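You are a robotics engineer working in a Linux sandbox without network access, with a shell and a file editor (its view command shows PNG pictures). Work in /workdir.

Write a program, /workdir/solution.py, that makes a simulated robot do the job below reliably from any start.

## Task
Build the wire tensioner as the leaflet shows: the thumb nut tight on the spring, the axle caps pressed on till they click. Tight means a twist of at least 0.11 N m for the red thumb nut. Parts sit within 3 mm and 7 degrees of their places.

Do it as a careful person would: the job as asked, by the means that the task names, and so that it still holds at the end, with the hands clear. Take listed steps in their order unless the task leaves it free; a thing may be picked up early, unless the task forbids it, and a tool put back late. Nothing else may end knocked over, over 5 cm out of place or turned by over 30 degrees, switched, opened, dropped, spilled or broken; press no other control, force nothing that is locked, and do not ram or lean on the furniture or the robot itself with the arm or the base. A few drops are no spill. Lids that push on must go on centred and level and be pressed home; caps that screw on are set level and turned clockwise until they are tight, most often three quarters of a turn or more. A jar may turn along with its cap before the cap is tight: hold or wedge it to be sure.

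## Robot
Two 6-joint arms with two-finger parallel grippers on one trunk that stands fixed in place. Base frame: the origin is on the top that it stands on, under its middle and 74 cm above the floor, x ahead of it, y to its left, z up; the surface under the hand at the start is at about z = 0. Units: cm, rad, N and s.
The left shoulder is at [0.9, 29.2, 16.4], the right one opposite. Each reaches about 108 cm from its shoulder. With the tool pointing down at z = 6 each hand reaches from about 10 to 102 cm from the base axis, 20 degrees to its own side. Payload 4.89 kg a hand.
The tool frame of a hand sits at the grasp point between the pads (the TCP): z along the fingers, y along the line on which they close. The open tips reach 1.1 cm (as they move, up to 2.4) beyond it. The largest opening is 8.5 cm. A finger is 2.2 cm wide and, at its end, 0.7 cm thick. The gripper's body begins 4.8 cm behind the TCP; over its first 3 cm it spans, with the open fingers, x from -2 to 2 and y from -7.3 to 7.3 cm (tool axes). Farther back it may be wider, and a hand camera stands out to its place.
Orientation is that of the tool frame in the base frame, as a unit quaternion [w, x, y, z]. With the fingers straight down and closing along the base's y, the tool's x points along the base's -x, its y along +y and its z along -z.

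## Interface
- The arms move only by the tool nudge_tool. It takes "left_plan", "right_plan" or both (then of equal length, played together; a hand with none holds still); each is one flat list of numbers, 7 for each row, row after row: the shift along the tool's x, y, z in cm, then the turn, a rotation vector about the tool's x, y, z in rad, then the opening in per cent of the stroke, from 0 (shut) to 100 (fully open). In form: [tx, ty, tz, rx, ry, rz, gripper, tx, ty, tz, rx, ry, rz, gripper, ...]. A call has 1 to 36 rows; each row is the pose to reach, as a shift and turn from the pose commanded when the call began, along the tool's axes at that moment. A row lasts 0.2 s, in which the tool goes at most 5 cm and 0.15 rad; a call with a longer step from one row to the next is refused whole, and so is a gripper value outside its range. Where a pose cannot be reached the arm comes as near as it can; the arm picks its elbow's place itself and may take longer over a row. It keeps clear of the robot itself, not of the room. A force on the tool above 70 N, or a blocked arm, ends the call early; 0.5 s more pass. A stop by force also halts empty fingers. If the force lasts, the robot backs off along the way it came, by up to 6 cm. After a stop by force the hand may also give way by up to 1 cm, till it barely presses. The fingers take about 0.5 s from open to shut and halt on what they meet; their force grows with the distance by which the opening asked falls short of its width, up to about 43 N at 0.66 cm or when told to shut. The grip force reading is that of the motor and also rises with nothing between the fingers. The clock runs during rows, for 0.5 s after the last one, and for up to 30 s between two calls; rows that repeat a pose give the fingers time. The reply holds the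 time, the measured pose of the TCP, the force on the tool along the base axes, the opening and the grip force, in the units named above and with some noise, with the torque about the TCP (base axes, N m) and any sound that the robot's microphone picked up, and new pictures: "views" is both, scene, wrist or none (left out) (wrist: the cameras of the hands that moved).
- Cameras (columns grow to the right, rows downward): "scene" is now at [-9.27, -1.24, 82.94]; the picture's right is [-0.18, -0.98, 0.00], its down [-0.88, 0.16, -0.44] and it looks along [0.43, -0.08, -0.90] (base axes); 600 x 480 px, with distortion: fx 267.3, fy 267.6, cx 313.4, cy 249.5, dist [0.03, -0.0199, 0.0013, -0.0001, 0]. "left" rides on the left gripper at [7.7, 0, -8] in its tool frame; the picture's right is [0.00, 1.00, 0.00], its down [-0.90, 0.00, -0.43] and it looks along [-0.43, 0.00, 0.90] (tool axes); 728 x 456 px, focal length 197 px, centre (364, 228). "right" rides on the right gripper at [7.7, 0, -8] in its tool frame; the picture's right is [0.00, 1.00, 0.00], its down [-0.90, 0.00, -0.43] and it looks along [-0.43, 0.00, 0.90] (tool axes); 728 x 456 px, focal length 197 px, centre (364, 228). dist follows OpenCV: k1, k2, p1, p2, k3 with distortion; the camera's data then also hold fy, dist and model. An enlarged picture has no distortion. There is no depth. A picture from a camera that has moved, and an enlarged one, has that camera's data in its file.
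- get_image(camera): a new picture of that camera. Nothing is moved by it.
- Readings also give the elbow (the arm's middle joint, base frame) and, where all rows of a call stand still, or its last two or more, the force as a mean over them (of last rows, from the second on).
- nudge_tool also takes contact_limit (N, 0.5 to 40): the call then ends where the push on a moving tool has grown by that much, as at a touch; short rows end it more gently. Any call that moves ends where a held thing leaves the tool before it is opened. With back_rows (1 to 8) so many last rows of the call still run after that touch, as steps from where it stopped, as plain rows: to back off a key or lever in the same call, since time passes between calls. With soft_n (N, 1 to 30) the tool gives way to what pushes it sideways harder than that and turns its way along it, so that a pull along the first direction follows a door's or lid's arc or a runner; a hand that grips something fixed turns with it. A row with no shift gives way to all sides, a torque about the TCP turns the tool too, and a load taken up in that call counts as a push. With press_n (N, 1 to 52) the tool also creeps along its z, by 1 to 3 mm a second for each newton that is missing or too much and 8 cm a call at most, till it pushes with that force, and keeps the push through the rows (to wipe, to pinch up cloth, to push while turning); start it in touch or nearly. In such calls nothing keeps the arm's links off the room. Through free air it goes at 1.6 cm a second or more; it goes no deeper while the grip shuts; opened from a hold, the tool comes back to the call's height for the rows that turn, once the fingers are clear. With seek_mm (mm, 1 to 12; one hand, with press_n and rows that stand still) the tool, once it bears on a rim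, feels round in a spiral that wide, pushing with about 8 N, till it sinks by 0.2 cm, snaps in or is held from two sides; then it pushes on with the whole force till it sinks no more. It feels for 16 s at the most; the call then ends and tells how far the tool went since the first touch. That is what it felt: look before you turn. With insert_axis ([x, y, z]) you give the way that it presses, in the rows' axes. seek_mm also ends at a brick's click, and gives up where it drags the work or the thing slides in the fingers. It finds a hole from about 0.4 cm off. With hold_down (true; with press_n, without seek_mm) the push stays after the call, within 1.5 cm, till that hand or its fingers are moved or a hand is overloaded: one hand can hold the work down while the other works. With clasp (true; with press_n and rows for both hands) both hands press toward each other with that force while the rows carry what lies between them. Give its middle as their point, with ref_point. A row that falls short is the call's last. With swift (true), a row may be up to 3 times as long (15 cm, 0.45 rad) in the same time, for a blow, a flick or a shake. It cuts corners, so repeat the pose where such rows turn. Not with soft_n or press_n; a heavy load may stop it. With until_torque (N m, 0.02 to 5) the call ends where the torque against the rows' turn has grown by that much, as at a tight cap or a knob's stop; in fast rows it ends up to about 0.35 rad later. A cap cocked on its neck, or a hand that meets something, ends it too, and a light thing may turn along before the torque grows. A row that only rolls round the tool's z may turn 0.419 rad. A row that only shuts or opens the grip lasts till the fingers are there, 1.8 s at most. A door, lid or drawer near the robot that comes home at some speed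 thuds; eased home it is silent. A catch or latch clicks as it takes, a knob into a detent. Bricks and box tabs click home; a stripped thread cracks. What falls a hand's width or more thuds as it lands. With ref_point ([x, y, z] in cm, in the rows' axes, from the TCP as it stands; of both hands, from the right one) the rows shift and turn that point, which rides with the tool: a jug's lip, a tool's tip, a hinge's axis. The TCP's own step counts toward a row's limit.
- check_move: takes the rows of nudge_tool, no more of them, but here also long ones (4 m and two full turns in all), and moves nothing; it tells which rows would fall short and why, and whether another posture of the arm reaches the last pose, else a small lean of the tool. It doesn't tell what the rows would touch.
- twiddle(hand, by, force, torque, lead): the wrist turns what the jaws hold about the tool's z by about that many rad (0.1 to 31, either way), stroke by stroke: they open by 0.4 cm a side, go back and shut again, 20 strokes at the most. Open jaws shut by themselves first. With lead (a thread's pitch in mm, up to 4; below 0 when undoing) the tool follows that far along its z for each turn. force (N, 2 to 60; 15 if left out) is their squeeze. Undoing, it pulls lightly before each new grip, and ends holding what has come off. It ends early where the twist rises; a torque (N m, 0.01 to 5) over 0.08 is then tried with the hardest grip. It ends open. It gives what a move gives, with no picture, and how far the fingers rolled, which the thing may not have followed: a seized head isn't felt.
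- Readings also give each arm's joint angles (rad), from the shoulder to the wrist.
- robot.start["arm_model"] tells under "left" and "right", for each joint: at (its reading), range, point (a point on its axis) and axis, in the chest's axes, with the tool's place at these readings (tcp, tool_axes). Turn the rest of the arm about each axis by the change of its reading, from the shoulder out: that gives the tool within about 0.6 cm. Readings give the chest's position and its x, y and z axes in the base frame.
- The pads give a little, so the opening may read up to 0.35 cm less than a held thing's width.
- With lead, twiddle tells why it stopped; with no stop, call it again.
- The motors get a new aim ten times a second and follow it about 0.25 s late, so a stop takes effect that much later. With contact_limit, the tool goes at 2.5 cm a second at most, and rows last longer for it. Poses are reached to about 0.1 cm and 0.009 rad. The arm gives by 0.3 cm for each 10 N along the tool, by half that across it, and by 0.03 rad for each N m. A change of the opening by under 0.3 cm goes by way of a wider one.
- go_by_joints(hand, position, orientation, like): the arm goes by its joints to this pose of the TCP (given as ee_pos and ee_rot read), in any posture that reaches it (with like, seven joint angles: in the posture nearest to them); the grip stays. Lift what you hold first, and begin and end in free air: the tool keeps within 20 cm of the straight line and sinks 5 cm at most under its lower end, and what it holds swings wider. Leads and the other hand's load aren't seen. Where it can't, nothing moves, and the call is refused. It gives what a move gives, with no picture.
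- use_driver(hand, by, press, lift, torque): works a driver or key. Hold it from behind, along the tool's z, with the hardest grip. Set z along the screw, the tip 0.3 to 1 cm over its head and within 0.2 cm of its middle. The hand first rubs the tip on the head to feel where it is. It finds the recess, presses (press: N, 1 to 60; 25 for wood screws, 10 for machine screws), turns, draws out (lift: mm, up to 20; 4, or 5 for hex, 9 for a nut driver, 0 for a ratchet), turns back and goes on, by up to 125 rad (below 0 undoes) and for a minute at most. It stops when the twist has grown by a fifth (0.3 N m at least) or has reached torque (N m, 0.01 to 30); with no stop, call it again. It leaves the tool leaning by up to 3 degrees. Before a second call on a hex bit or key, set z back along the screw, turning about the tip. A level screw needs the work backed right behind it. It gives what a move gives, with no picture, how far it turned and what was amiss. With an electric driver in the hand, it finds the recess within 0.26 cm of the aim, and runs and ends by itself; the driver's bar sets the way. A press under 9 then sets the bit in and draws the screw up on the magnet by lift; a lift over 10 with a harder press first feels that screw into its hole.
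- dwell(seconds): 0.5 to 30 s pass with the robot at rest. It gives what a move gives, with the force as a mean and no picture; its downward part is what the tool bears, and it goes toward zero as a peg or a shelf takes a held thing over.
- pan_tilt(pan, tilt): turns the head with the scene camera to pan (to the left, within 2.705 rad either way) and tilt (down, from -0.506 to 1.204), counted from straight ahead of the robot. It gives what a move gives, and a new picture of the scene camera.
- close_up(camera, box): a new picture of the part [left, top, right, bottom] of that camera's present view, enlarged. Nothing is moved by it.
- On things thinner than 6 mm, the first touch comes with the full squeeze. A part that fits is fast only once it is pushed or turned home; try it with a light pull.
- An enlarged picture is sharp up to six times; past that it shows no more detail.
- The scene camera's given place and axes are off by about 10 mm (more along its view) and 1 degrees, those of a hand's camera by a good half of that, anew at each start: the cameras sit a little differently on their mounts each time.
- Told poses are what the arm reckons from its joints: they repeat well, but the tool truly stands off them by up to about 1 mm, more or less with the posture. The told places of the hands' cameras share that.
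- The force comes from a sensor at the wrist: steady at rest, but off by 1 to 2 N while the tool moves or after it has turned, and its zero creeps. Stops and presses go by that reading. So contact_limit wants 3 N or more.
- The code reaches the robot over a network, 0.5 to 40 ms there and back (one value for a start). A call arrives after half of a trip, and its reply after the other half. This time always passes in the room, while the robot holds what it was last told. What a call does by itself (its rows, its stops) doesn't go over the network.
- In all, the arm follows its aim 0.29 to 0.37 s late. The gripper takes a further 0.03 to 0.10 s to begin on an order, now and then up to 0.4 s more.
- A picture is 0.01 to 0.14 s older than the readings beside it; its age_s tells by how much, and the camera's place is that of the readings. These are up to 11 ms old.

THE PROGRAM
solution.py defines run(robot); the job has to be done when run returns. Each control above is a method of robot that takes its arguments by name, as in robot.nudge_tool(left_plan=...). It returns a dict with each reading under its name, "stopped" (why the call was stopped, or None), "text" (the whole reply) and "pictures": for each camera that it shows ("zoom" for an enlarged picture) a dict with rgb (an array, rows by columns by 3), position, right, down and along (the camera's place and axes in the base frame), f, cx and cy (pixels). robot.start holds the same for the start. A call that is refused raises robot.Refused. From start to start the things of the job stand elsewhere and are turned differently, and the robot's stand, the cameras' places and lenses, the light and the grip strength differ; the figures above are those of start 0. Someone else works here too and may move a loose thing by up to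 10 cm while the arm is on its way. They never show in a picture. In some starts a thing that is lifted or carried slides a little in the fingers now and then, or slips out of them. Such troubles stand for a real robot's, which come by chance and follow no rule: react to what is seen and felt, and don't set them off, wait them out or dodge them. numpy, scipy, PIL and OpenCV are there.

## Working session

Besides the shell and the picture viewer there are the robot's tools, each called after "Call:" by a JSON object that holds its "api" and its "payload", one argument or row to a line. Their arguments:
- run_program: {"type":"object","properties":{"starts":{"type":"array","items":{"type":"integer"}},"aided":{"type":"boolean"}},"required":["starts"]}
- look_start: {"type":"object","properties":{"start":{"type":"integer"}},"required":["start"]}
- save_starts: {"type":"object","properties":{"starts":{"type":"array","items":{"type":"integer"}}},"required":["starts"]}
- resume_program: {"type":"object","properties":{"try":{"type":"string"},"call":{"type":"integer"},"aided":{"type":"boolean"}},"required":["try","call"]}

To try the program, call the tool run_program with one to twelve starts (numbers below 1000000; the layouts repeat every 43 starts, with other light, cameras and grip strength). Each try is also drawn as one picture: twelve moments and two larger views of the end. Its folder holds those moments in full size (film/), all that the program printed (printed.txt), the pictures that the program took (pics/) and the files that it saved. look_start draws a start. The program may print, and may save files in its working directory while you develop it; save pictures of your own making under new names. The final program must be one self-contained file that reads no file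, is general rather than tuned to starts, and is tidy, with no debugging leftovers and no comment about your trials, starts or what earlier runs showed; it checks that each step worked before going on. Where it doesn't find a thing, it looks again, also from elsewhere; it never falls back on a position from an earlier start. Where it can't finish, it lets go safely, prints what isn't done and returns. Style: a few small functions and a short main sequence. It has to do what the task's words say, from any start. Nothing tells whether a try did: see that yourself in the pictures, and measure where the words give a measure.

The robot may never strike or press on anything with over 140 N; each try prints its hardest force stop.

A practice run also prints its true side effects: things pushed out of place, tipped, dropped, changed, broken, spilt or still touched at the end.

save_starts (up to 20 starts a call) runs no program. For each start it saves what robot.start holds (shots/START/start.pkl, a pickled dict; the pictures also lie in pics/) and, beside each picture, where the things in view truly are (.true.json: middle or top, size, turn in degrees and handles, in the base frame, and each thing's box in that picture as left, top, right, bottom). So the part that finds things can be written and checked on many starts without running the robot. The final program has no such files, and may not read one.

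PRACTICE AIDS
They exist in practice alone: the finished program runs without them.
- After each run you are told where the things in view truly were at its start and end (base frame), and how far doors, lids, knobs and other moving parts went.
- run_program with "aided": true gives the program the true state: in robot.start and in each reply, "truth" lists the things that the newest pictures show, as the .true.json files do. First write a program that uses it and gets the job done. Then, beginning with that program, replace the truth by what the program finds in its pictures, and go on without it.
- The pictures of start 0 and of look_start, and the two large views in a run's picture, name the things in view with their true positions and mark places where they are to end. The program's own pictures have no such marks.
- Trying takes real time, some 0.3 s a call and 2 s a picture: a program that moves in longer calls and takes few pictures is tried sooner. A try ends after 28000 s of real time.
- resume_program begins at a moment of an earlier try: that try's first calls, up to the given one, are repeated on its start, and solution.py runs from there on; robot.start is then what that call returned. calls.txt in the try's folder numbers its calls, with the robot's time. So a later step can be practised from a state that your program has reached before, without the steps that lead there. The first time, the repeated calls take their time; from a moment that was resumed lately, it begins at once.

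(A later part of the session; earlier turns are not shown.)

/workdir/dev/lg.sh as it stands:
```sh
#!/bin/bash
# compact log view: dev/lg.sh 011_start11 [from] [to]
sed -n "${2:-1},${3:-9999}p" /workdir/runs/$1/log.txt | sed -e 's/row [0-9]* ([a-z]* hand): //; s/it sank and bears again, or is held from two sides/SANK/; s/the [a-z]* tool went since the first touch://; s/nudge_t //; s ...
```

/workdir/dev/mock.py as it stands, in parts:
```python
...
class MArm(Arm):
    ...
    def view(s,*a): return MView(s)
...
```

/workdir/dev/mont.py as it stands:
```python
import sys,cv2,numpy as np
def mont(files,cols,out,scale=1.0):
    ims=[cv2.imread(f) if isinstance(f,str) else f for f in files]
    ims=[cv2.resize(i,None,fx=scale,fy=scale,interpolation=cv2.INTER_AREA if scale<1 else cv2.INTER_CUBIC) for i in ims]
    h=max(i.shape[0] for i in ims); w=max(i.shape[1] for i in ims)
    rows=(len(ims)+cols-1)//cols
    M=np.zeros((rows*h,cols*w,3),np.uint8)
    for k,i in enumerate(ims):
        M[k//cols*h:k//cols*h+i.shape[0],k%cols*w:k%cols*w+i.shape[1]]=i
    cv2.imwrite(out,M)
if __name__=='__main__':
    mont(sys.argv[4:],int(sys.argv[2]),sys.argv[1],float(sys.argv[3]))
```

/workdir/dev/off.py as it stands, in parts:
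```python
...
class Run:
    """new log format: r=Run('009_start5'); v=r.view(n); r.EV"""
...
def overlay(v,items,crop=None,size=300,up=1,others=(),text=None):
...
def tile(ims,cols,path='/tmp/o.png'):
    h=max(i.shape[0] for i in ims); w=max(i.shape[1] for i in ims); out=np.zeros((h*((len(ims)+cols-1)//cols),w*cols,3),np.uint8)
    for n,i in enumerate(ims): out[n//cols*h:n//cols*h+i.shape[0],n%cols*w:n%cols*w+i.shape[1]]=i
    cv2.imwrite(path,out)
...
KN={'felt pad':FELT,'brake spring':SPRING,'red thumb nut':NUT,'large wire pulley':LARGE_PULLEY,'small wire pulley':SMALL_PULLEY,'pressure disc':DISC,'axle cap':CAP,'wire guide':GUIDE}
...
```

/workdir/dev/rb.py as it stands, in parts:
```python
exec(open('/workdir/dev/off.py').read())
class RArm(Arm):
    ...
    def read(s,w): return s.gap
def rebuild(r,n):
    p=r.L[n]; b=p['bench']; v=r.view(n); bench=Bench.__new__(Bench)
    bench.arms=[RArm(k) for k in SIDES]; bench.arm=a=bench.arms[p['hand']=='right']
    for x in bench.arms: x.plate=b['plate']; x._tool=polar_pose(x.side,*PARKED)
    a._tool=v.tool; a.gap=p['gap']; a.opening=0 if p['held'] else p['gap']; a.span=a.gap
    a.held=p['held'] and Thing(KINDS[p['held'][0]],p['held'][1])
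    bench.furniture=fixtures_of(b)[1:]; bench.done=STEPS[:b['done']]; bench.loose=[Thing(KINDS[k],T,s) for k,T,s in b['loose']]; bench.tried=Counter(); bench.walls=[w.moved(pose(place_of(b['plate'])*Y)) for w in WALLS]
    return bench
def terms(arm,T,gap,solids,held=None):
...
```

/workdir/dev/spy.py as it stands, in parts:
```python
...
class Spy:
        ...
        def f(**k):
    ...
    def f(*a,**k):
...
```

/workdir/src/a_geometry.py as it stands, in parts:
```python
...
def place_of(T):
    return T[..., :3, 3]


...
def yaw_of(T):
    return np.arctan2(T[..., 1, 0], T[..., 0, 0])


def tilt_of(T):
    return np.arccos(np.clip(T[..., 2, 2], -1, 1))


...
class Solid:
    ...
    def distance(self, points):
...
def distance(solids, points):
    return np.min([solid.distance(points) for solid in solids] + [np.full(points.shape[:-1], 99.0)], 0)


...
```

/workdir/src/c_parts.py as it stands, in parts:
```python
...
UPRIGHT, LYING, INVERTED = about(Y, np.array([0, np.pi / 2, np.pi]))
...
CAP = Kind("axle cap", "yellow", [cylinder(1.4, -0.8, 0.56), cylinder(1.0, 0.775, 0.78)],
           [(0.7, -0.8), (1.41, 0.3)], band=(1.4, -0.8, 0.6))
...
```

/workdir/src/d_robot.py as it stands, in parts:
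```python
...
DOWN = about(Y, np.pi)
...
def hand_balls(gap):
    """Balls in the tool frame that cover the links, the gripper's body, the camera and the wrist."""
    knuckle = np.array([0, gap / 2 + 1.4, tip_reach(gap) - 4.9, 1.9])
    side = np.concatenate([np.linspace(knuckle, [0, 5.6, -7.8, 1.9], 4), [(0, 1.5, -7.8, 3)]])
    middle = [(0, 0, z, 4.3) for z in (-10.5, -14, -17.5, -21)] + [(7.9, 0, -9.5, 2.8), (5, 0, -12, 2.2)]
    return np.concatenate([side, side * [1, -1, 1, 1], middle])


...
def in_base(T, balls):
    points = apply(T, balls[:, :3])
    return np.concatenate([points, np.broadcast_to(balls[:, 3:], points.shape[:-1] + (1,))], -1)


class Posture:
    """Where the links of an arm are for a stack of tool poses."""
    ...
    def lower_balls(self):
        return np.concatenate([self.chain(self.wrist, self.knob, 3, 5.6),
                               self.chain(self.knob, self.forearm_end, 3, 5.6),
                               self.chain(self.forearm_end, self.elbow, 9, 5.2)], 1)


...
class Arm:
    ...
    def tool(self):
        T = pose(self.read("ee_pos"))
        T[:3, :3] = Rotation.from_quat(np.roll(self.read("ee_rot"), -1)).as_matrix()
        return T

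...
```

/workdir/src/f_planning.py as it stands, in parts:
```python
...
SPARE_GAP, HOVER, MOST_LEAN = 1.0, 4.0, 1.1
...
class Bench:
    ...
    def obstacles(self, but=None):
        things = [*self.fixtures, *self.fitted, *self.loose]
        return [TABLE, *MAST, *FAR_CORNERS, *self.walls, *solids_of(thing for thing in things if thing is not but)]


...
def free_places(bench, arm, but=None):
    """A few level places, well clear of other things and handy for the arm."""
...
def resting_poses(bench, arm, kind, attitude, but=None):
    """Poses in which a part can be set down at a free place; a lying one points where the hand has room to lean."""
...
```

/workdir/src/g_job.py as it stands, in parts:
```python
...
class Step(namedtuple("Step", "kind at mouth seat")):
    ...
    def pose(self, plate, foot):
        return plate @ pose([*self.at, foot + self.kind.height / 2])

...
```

View /tmp/o.png

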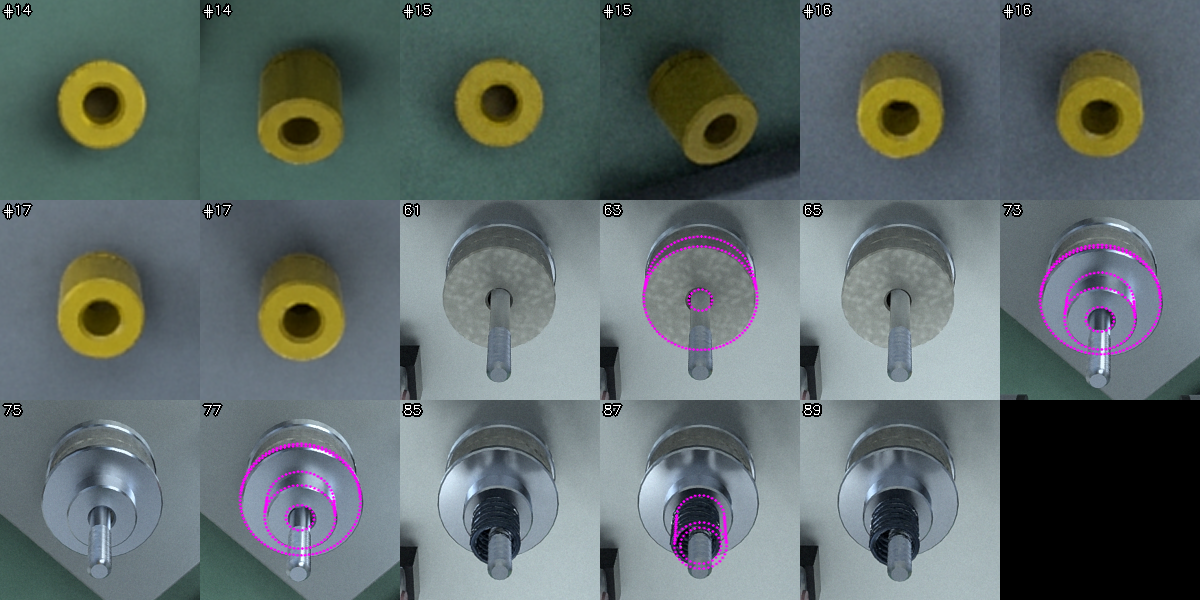

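```bash
cd /workdir && W=200 dev/lg.sh 018_start13 $(grep -n "===== axle" runs/018_start13/log.txt | sed -n 1p | cut -d: -f1) 9999 | head -24; python3 - <<'E'
exec(open('/workdir/dev/rb.py').read())
r=Run('018_start13')
n=[i for i,p in enumerate(r.L) if p['held'] and p['bench']['done']==8][0]
b=rebuild(r,n); a=b.arm; b.loose=b.loose
print(n,a.name,a.held.T.round(2),[(t.shape.name,t.place.round(1)) for t in b.loose])
print(free_places(b,a))
tg=resting_poses(b,a,CAP,LYING); hold=inv(a.held.T); tools=tg@hold
lev=(tilt_of(tools@DOWN)<MOST_LEAN+0.1)&(np.abs(tools[:,2,1])<0.1)
t=terms(a,tools[lev],a.span+1,b.obstacles()); print(np.degrees(tilt_of(tools[lev]@DOWN)).round(),place_of(tg[lev]).round().tolist(),tg[lev][:,:2,2].round(1).tolist())
for k,v in t.items(): print(k,v.round(2))
E
```

```text
392 757 ===== axle cap real 1344
399 768 renew #14 inspect 0.5s axle cap 0.68 [20.4 -39.8 0.8] tilt 179 err [-0.1 0.05 -0.02] tt 180
399 768 way ('right', 8) 11.0s
405 794 use right
411 803 renew #15 inspect 0.4s axle cap 0.64 [20.4 -39.8 0.8] tilt 179 err [-0.15 0.06 -0.02] tt 180
411 803 way ('right', 8) 7.6s
422 846 held 0.13 [0.11 -0.01 0. ] [-0. -0.01 0. ] 0.50 pic 127
422 846 pick (([-0.15, -0.01, 2.55]), 'pitch 150', 'lean 30', 'gap', 1.36, 31.8)
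422 846 !! TROUBLE in build/fetch/set_down/carry_over : there is no way to carry the axle cap
426 853 held 0.05 [-0.01 0. -0.03] [0. 0.03 0. ] 0.52 pic 128
427 857 touch [24.17, -22.64, 3.66]
433 865 ===== axle cap real 1499
436 867 plate [0. -0.01] 0.001 0.62 pic 129
437 867 foot None 0.23 pic 130
449 886 renew #16 inspect 0.5s axle cap 0.66 [23.9 -24. 1.6] tilt 179 err [-0.1 0.09 -0.02] tt 180
449 886 way ('left', 14) 10.8s
455 912 use left
461 920 renew #17 inspect 0.4s axle cap 0.65 [23.9 -24. 1.6] tilt 179 err [-0.07 0.06 -0.02] tt 180
461 920 way ('left', 14) 8.7s
469 939 held 0.04 [0.04 -0.01 -0. ] [0. 0. -0.] 0.53 pic 136
469 939 pick (([0.04, -0.01, 1.76]), 'pitch 179', 'lean 0', 'gap', 1.41, 31.9)
472 940 held 0.01 [0. -0. -0.] [-0. 0. -0.] 0.53 pic 137
473 944 touch [20.05, -24.01, 3.33]
483 957 renew #18 inspect 0.4s axle cap 0.66 [20. -24. 1.6] tilt 179 err [-0.06 0.03 -0.02] tt 180
127 right [[-0.75 -0.44  0.5  -0.26]
 [ 0.5  -0.86 -0.    0.  ]
 [ 0.44  0.25  0.87  2.55]
 [ 0.    0.    0.    1.  ]] [('axle cap', array([ 28.4, -34. ,   1.8]))]
[[ 20.   10.    0.8]
 [ 24.  -24.    0.8]
 [ 14.   30.    0. ]]
[60. 60. 60. 60. 60. 60.] [[20.0, 10.0, 2.0], [20.0, 10.0, 2.0], [24.0, -24.0, 2.0], [24.0, -24.0, 2.0], [24.0, -24.0, 2.0], [24.0, -24.0, 2.0]] [[0.4, 0.9], [0.0, 1.0], [0.4, -0.9], [0.4, 0.9], [0.0, 1.0], [-0.4, 0.9]]
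tips [-0.01 -0.01 -0.01 -0.01 -0.01 -0.01]
hand [-1.51 -2.02  1.02  1.3   1.3   1.04]
lower [-0.08  1.08  2.43 -1.7   9.3   9.3 ]
upper [8.4  8.4  8.4  1.31 6.64 7.6 ]
guard [ 6.5   6.14 10.51 -7.25 -7.16  1.41]
self [11.46 12.59 17.33 -8.12 -3.09  1.51]
leeway [ -0.67   3.44  15.86 -13.02  -5.69   2.65]
roll [ 3.02  2.61 -0.6   0.02  0.27  0.3 ]
az [-0.94 -0.69 -0.99  1.91  1.07  0.66]
```

```bash
cd /workdir && python3 - <<'E'
exec(open('dev/off.py').read())
for d in sorted(glob.glob('runs/01[258]_*')):
    r=Run(d.split('/')[-1]); last={}; odd={}
    for n,p in enumerate(r.L):
        for t in p['truth'] or []:
            if t['name'] not in KN:
                o=last.get(t['name'])
                if o and (norm(np.subtract(o[0],t['centre']))>0.25): print(d[5:],t['name'],o[0],'->',t['centre'],'calls',o[1],p['call'],p['tag'])
                last[t['name']]=(t['centre'],p['call'])
            elif t['tilt']>45 and p['bench'] and p['bench']['done']==0 and 'survey' in p['tag']: odd[t['name']]=t['tilt']
    if odd: print(d[5:],odd)
E
grep -n -B4 -A3 "TROUBLE" runs/018_start1/log.txt | cut -c1-260;  grep -n -B4 -A6 "TROUBLE" runs/018_start10/log.txt | cut -c1-260; grep -n -B4 -A1 "TROUBLE" runs/018_start9/log.txt | cut -c1-260; grep -h pick runs/018*/log.txt | awk '{print $NF}' | sort | uniq -c | sort -k2 -n | awk '{printf "%s ",$2}'
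```

```text
012_start11 {'wire guide': 90}
012_start19 {'axle cap': 90}
012_start7 {'axle cap': 90}
015_start1 tensioner plate [17.0, -1.0, 4.1] -> [21.8, 1.7, 4.1] calls 239 251 build/over_post/foot_height/track_plate
015_start19 {'axle cap': 90}
018_start10 tensioner leaflet [45.7, 6.4, 13.3] -> [46.1, 6.4, 13.3] calls 382 390 build/grip_on_post/over_post/foot_height/track_plate
018_start13 {'axle cap': 180}
018_start19 {'axle cap': 90}
018_start6 tensioner leaflet [51.0, 8.3, 13.3] -> [51.2, 7.7, 13.3] calls 306 311 build/fetch/pick_up/measure_held
7- 84  157 furniture [([19.0, 22.1], -87, 0.5), ([16.7, -23.5], -89, 0.55), ([43.2, 1.4], -97, 0.54)]
8- 96  167   renew #1 survey 17.1s felt pad 0.66 [20.4 27.2  1.2] tilt 0 err [-0.16  0.11 -0.06] true tilt 0 | felt pad 0.61 [-4.3 16.7  0.4] tilt 0 err [-0.23  0.12 -0.06] true tilt 0 | pressure disc 0.51 [25.7 12.9  1.4] tilt 0 err [-0.12  0.1   0.  ] true t
9- 96  167 ===== wire guide real 392
10-102  190     nudge_t [] row 8 (right hand): the arm was blocked (hand on something outside) [49.74, -25.38, 13.49]
11:102  190 !! TROUBLE in build/fetch/inspect/travel : the right arm did not get there: stopped in row 8 (right hand): the arm was blocked (hand on something outside); the commanded pose is now the measured one
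12-105  193 ===== wire guide real 416
13-109  205   plate [0.   0.01] 0.001 0.53 pic 33
14-110  205   foot None 0.31 pic 34
124-372  718 ===== axle cap real 1308
125-379  728   renew #13 inspect 0.5s axle cap 0.60 [ 38.5 -16.9   0.8] tilt 0 err [-0.09 -0.11  0.  ] true tilt 0
126-379  728   way ('left', 0) 1.2s
127-384  737     nudge_t ['contact_limit'] row 11 (left hand): touch [38.12, -17.45, 3.16]
128:384  737 !! TROUBLE in build/fetch/pick_up : the fingers met something beside the axle cap
129-387  742 ===== axle cap real 1340
130-390  744   plate [-0.01 -0.  ] 0.002 0.62 pic 121
131-391  744   foot None 0.33 pic 122
132-404  767   renew #14 inspect 0.4s axle cap 0.63 [ 38.6 -16.9   0.8] tilt 0 err [-0.05 -0.07  0.  ] true tilt 0
133-404  767   way ('left', 0) 1.0s
134-412  779   held 0.02 [0.01 0.01 0.01] [ 0.   -0.01 -0.  ] 0.45 pic 126
124-367  679   plate [ 0.05 -0.01] 0.001 0.64 pic 115
125-369  682     nudge_t ['contact_limit'] row 9 (left hand): touch [25.31, -3.17, 6.37]
126-369  682   in axle cap foot 0.06 post-part [-0.03  0.01 -0.  ]
127-370  684     nudge_t ['press_n']  heard: snap [25.27, -3.18, 6.24]
128:372  688 !! TROUBLE in build/push_home : the left arm did not get there: it fell short
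129-375  692 ===== axle cap real 1289
--
131-379  693   foot 0.05 0.65 pic 117
132-381  699     nudge_t []  heard: pop [25.3, -3.16, 6.72]
133-381  699   in axle cap foot 0.05 post-part [ 0.    0.01 -0.  ]
134-382  701     nudge_t ['press_n']  heard: snap [25.3, -3.16, 6.68]
135:384  704 !! TROUBLE in build/push_home : the left arm did not get there: it fell short
136-387  709 ===== axle cap real 1320
cap moved 21.2) 21.6) 21.7) 21.9) 22.1) 22.2) 22.3) 22.4) 22.7) 22.9) 23.0) 23.3) 23.4) 23.5) 23.7) 23.8) 23.9) 24.0) 24.1) 24.2) 24.3) 30.9) 31.2) 31.4) 31.5) 31.6) 31.8) 31.9) 32.0) 32.1) 32.2) 32.4) 33.4) 33.6) 33.7) 33.8) 33.9) 34.0) 34.1) 34.2) 35.4) 35.5) 35.6) 35.7) 35.8) 35.9) 36.0) 36.2) 36.3) 36.5) 38.4) 38.5) 38.6) 38.7) 38.8) 38.9) 39.2) 39.3) 39.5) 39.6) 39.7) 39.8) 39.9) 40.2) 40.3) 41.2) 41.4) 41.5) 41.6) 41.7) 41.8) 42.1) 42.3) 
```

```bash
cd /workdir && python3 - <<'E'
exec(open('dev/off.py').read())
import re
for d in sorted(glob.glob('runs/01[58]_*')):
    r=Run(d.split('/')[-1]); seen=[]; tr=None
    for n,p in enumerate(r.L):
        for t in p['truth'] or []:
            if 'leaflet' in t['name'] and tr is None: tr=t
        if p['bench']:
            for k,T in p['bench']['furn']:
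                if k==2 and not any(np.allclose(T,s) for s in seen): seen.append(T)
    log=open(d+'/log.txt').read(); g=re.findall(r"'gap', [\d.]+, ([\d.]+)",log)
    print(d[5:],tr['centre'][:2],tr['yaw'],tr['size'],[((T[:2,3]-tr['centre'][:2]).round(1).tolist(),round(np.degrees(yaw_of(T))-tr['yaw'])) for T in seen],g[:1],re.findall(r"twiddle \[.*\] (.{20,70}?) \[",log))
E
sed -n 8p runs/018_start1/log.txt | tr '|' '\n'; ls runs/018_start1/film | head -3; sed -n 96,103p runs/018_start1/calls.txt
```

```text
015_start0 [53.1, -2.6] -97.0 [42.0, 19.3, 26.5] [([0.0, 0.1], 0), ([0.1, 0.0], 0)] [] ['the twist at the wrist rose to the torque asked for']
015_start1 [43.5, 1.2] -97.0 [42.0, 19.3, 26.5] [([-0.2, -0.0], 0), ([-0.3, 0.2], 0)] [] []
015_start14 [53.2, 9.9] -90.0 [42.0, 19.3, 26.5] [([0.0, -0.2], 0), ([-0.1, -0.1], 0)] [] ['the twist at the wrist rose to the torque asked for']
015_start15 [51.7, 1.6] -95.0 [42.0, 19.3, 26.5] [([-0.0, 0.1], 0), ([-0.1, 0.0], 0)] [] ['the twist at the wrist rose to the torque asked for']
015_start18 [51.6, -6.6] -97.0 [42.0, 19.3, 26.5] [([0.2, 0.1], 0), ([-0.1, 0.3], 0)] [] ['the twist at the wrist rose to the torque asked for']
015_start19 [51.8, -2.1] -97.0 [42.0, 19.3, 26.5] [([-0.1, -0.0], 0), ([-0.0, -0.1], 0)] [] ['the twist at the wrist rose to the torque asked for']
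015_start2 [53.8, 0.3] -93.0 [42.0, 19.3, 26.5] [([-0.0, 0.1], 0), ([0.0, 0.3], 0)] [] ['the twist at the wrist rose to the torque asked for']
015_start4 [47.6, -3.0] -83.0 [42.0, 19.3, 26.5] [([-0.2, 0.0], 0), ([-0.1, 0.0], 0), ([-0.1, -0.0], 0)] [] []
018_start1 [43.5, 1.2] -97.0 [42.0, 19.3, 26.5] [([-0.2, 0.1], 0), ([-0.3, 0.2], 0)] ['24.3'] ['the twist at the wrist rose to the torque asked for']
018_start10 [45.7, 6.6] -91.0 [42.0, 19.3, 26.5] [([-0.1, -0.1], 0), ([-0.2, 0.0], 0)] ['21.6'] ['the twist at the wrist rose to the torque asked for']
018_start13 [46.0, -6.1] -86.0 [42.0, 19.3, 26.5] [([-0.2, -0.0], 0), ([-0.1, 0.1], 0)] ['30.9'] ['the twist at the wrist rose to the torque asked for']
018_start16 [51.0, 9.0] -86.0 [42.0, 19.3, 26.5] [([-0.2, -0.0], 0), ([-0.2, 0.1], 0)] ['36.2'] ['the twist at the wrist rose to the torque asked for']
018_start17 [53.6, 7.0] -94.0 [42.0, 19.3, 26.5] [([0.0, -0.0], 0), ([-0.1, 0.0], 0)] ['33.4'] ['the twist at the wrist rose to the torque asked for']
018_start19 [51.8, -2.1] -97.0 [42.0, 19.3, 26.5] [([-0.1, 0.0], 0), ([-0.0, -0.1], 0)] ['40.2'] ['the twist at the wrist rose to the torque asked for']
018_start3 [53.0, 0.4] -95.0 [42.0, 19.3, 26.5] [([-0.1, 0.2], 0), ([-0.0, -0.1], 0)] ['23.7'] ['the twist at the wrist rose to the torque asked for']
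018_start4 [47.6, -3.0] -83.0 [42.0, 19.3, 26.5] [([-0.1, 0.0], 0), ([-0.1, -0.1], 0), ([-0.1, 0.0], 0)] ['22.1'] ['the twist at the wrist rose to the torque asked for']
018_start5 [50.7, 0.1] -88.0 [42.0, 19.3, 26.5] [([-0.1, 0.1], 0), ([-0.0, -0.3], 0)] ['39.2'] ['the twist at the wrist rose to the torque asked for']
018_start6 [51.0, 8.3] -89.0 [42.0, 19.3, 26.5] [([-0.0, -0.1], 0), ([-0.1, -0.1], 0)] ['41.4'] ['the twist at the wrist rose to the torque asked for']
018_start8 [53.5, -0.3] -97.0 [42.0, 19.3, 26.5] [([0.2, 0.0], 0), ([0.2, -0.0], 0)] ['35.9'] ['the twist at the wrist rose to the torque asked for']
018_start9 [50.8, -0.9] -85.0 [42.0, 19.3, 26.5] [([0.1, -0.0], -1), ([0.2, -0.2], -1)] ['38.8'] ['the twist at the wrist rose to the torque asked for']
 96  167   renew #1 survey 17.1s felt pad 0.66 [20.4 27.2  1.2] tilt 0 err [-0.16  0.11 -0.06] true tilt 0 
 felt pad 0.61 [-4.3 16.7  0.4] tilt 0 err [-0.23  0.12 -0.06] true tilt 0 
 pressure disc 0.51 [25.7 12.9  1.4] tilt 0 err [-0.12  0.1   0.  ] true tilt 0 
 wire guide 0.25 [49.4 53.2  1.8] tilt 0 FALSE 
 wire guide 0.22 [-7.7 47.2  1.8] tilt 0 FALSE 
 thumb nut 0.20 [50.3 53.4  1.2] tilt 90 FALSE 
 wire guide 0.19 [-6.  47.3  1.8] tilt 0 FALSE 
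 wire guide 0.17 [18.9 12.3  1.8] tilt 89 FALSE 
 wire guide 0.17 [52.7 52.3  1. ] tilt 89 FALSE 
 pressure disc 0.15 [52.9 47.9  0.9] tilt 153 FALSE
00_0s.png
01_42s.png
02_72s.png
96 167.7 s close_up
97 180.5 s check_move
98 185.3 s nudge_tool
99 186.6 s nudge_tool
100 186.6 s close_up
101 187.2 s check_move
102 190.0 s nudge_tool
103 191.3 s nudge_tool
```

```bash
cd /workdir && grep -m1 "renew #0" runs/018_start1/log.txt | tr '|' '\n' | cut -c1-120; python3 - <<'E'
exec(open('/workdir/dev/rb.py').read())
for name,call in (('018_start10',383),('018_start6',311)):
    r=Run(name); n=max(i for i,p in enumerate(r.L) if p['call']<=call); b=rebuild(r,n); a=b.arm
    leaf=b.furniture[-1]; T=np.array([pose(u*Z)@a.tool for u in (0,-2,-4)])
    print(name,r.L[n]['tag'],a.name,place_of(a.tool),np.degrees(tilt_of(a.tool@DOWN)))
    for k,v in terms(a,T,a.gap,leaf.solids).items(): print('  ',k,v.round(2))
    p=Posture(a.side,T); B=p.lower_balls()[2]; print((distance(leaf.solids,B[:,:3])-B[:,3]).round(1), p.forearm_end[2])
    B=in_base(T,hand_balls(a.gap))[2]; print((distance(leaf.solids,B[:,:3])-B[:,3]).round(1))
r=Run('018_start1'); ims=[]
for n,p in enumerate(r.L):
    if p['call'] in(84,100) or 'find_plate' in p['tag'] and len(ims)<1: v=r.view(n); ims.append(overlay(v,[],up=0.85,text='%d %s'%(n,place_of(v.tool).round())))
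ims.append(cv2.imread('runs/018_start1/film/04_%s'%[f.split('_')[-1] for f in sorted(glob.glob('runs/018_start1/film/*'))][4]))
tile(ims,2)
print(sorted(glob.glob('runs/018_start1/film/*')))
E
```

```text
 49   83   renew #0 survey 44.9s thumb nut 0.71 [-0.8 -8.3  0.6] tilt 0 err [-0.2   0.02 -0.07] true tilt 0 
 axle cap 0.64 [  3.9 -25.9   0.8] tilt 0 err [-0.08  0.04  0.  ] true tilt 0 
 axle cap 0.62 [ 28.5 -30.3   0.8] tilt 0 err [-0.05  0.06  0.  ] true tilt 0 
 large pulley 0.57 [ 24.7 -40.3   0.6] tilt 0 err [0.   0.06 0.  ] true tilt 0 
 small pulley 0.47 [ 10.7 -25.1   1.4] tilt 0 err [-0.12  0.01  0.  ] true tilt 0 
 wire guide 0.39 [ 47.8 -20.1   1. ] tilt 90 FALSE 
 wire guide 0.31 [ 20.8 -18.1   2.6] tilt 0 err [-0.05 -0.01  0.  ] true tilt 0 
 wire guide 0.29 [ 53.1 -51.3   1.8] tilt 0 FALSE 
 pressure disc 0.26 [ 49.1 -56.3   0.9] tilt 158 FALSE
018_start10 build/fetch/pick_up left [ 38.067 -17.38    6.691] 0.14958099215763976
   tips [1.03 0.84 0.84]
   hand [1.63 0.88 0.18]
   lower [2.42 1.5  0.61]
   upper [91. 91. 91.]
   guard [20.8  20.14 19.64]
   self [38.11 38.01 37.9 ]
   leeway [11.99 11.99 11.99]
   roll [-1.75 -1.75 -1.75]
   az [-0.88 -0.88 -0.88]
[ 4.6  7.1 10.  10.   5.5  0.9  1.3  4.9  8.5 12.2 16.  19.8 23.7 27.5 31.4] [41.902 -1.115 26.873]
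[0.5 1.6 2.9 4.4 1.1 2.8 3.5 4.1 4.7 1.3 0.5 1.7 3.1 4.6 9.2 7.8]
018_start6 build/fetch/pick_up/measure_held left [46.514 33.884  6.604] 0.42410169816247306
   tips [2.99 2.99 2.99]
   hand [0.81 0.44 0.2 ]
   lower [3.96 3.18 2.44]
   upper [91. 91. 91.]
   guard [13.04 12.44 11.98]
   self [23.75 23.93 24.22]
   leeway [15.09 15.09 15.08]
   roll [1.44 1.44 1.44]
   az [0.13 0.13 0.13]
[ 2.7  6.5 10.6 10.6 13.8 18.5 18.9 21.9 25.3 28.9 32.7 36.6 40.8 45.1 49.5] [35.007 45.871 26.878]
[3.5 3.7 3.9 4.2 2.1 2.2 2.1 2.7 3.8 1.5 0.5 1.  1.8 2.9 9.8 7.7]
['runs/018_start1/film/00_0s.png', 'runs/018_start1/film/01_42s.png', 'runs/018_start1/film/02_72s.png', 'runs/018_start1/film/03_102s.png', 'runs/018_start1/film/04_141s.png', 'runs/018_start1/film/05_180s.png', 'runs/018_start1/film/06_240s.png', 'runs/018_start1/film/07_310s.png', 'runs/018_start1/film/08_393s.png', 'runs/018_start1/film/09_485s.png', 'runs/018_start1/film/10_705s.png', 'runs/018_start1/film/11_841s.png']
```

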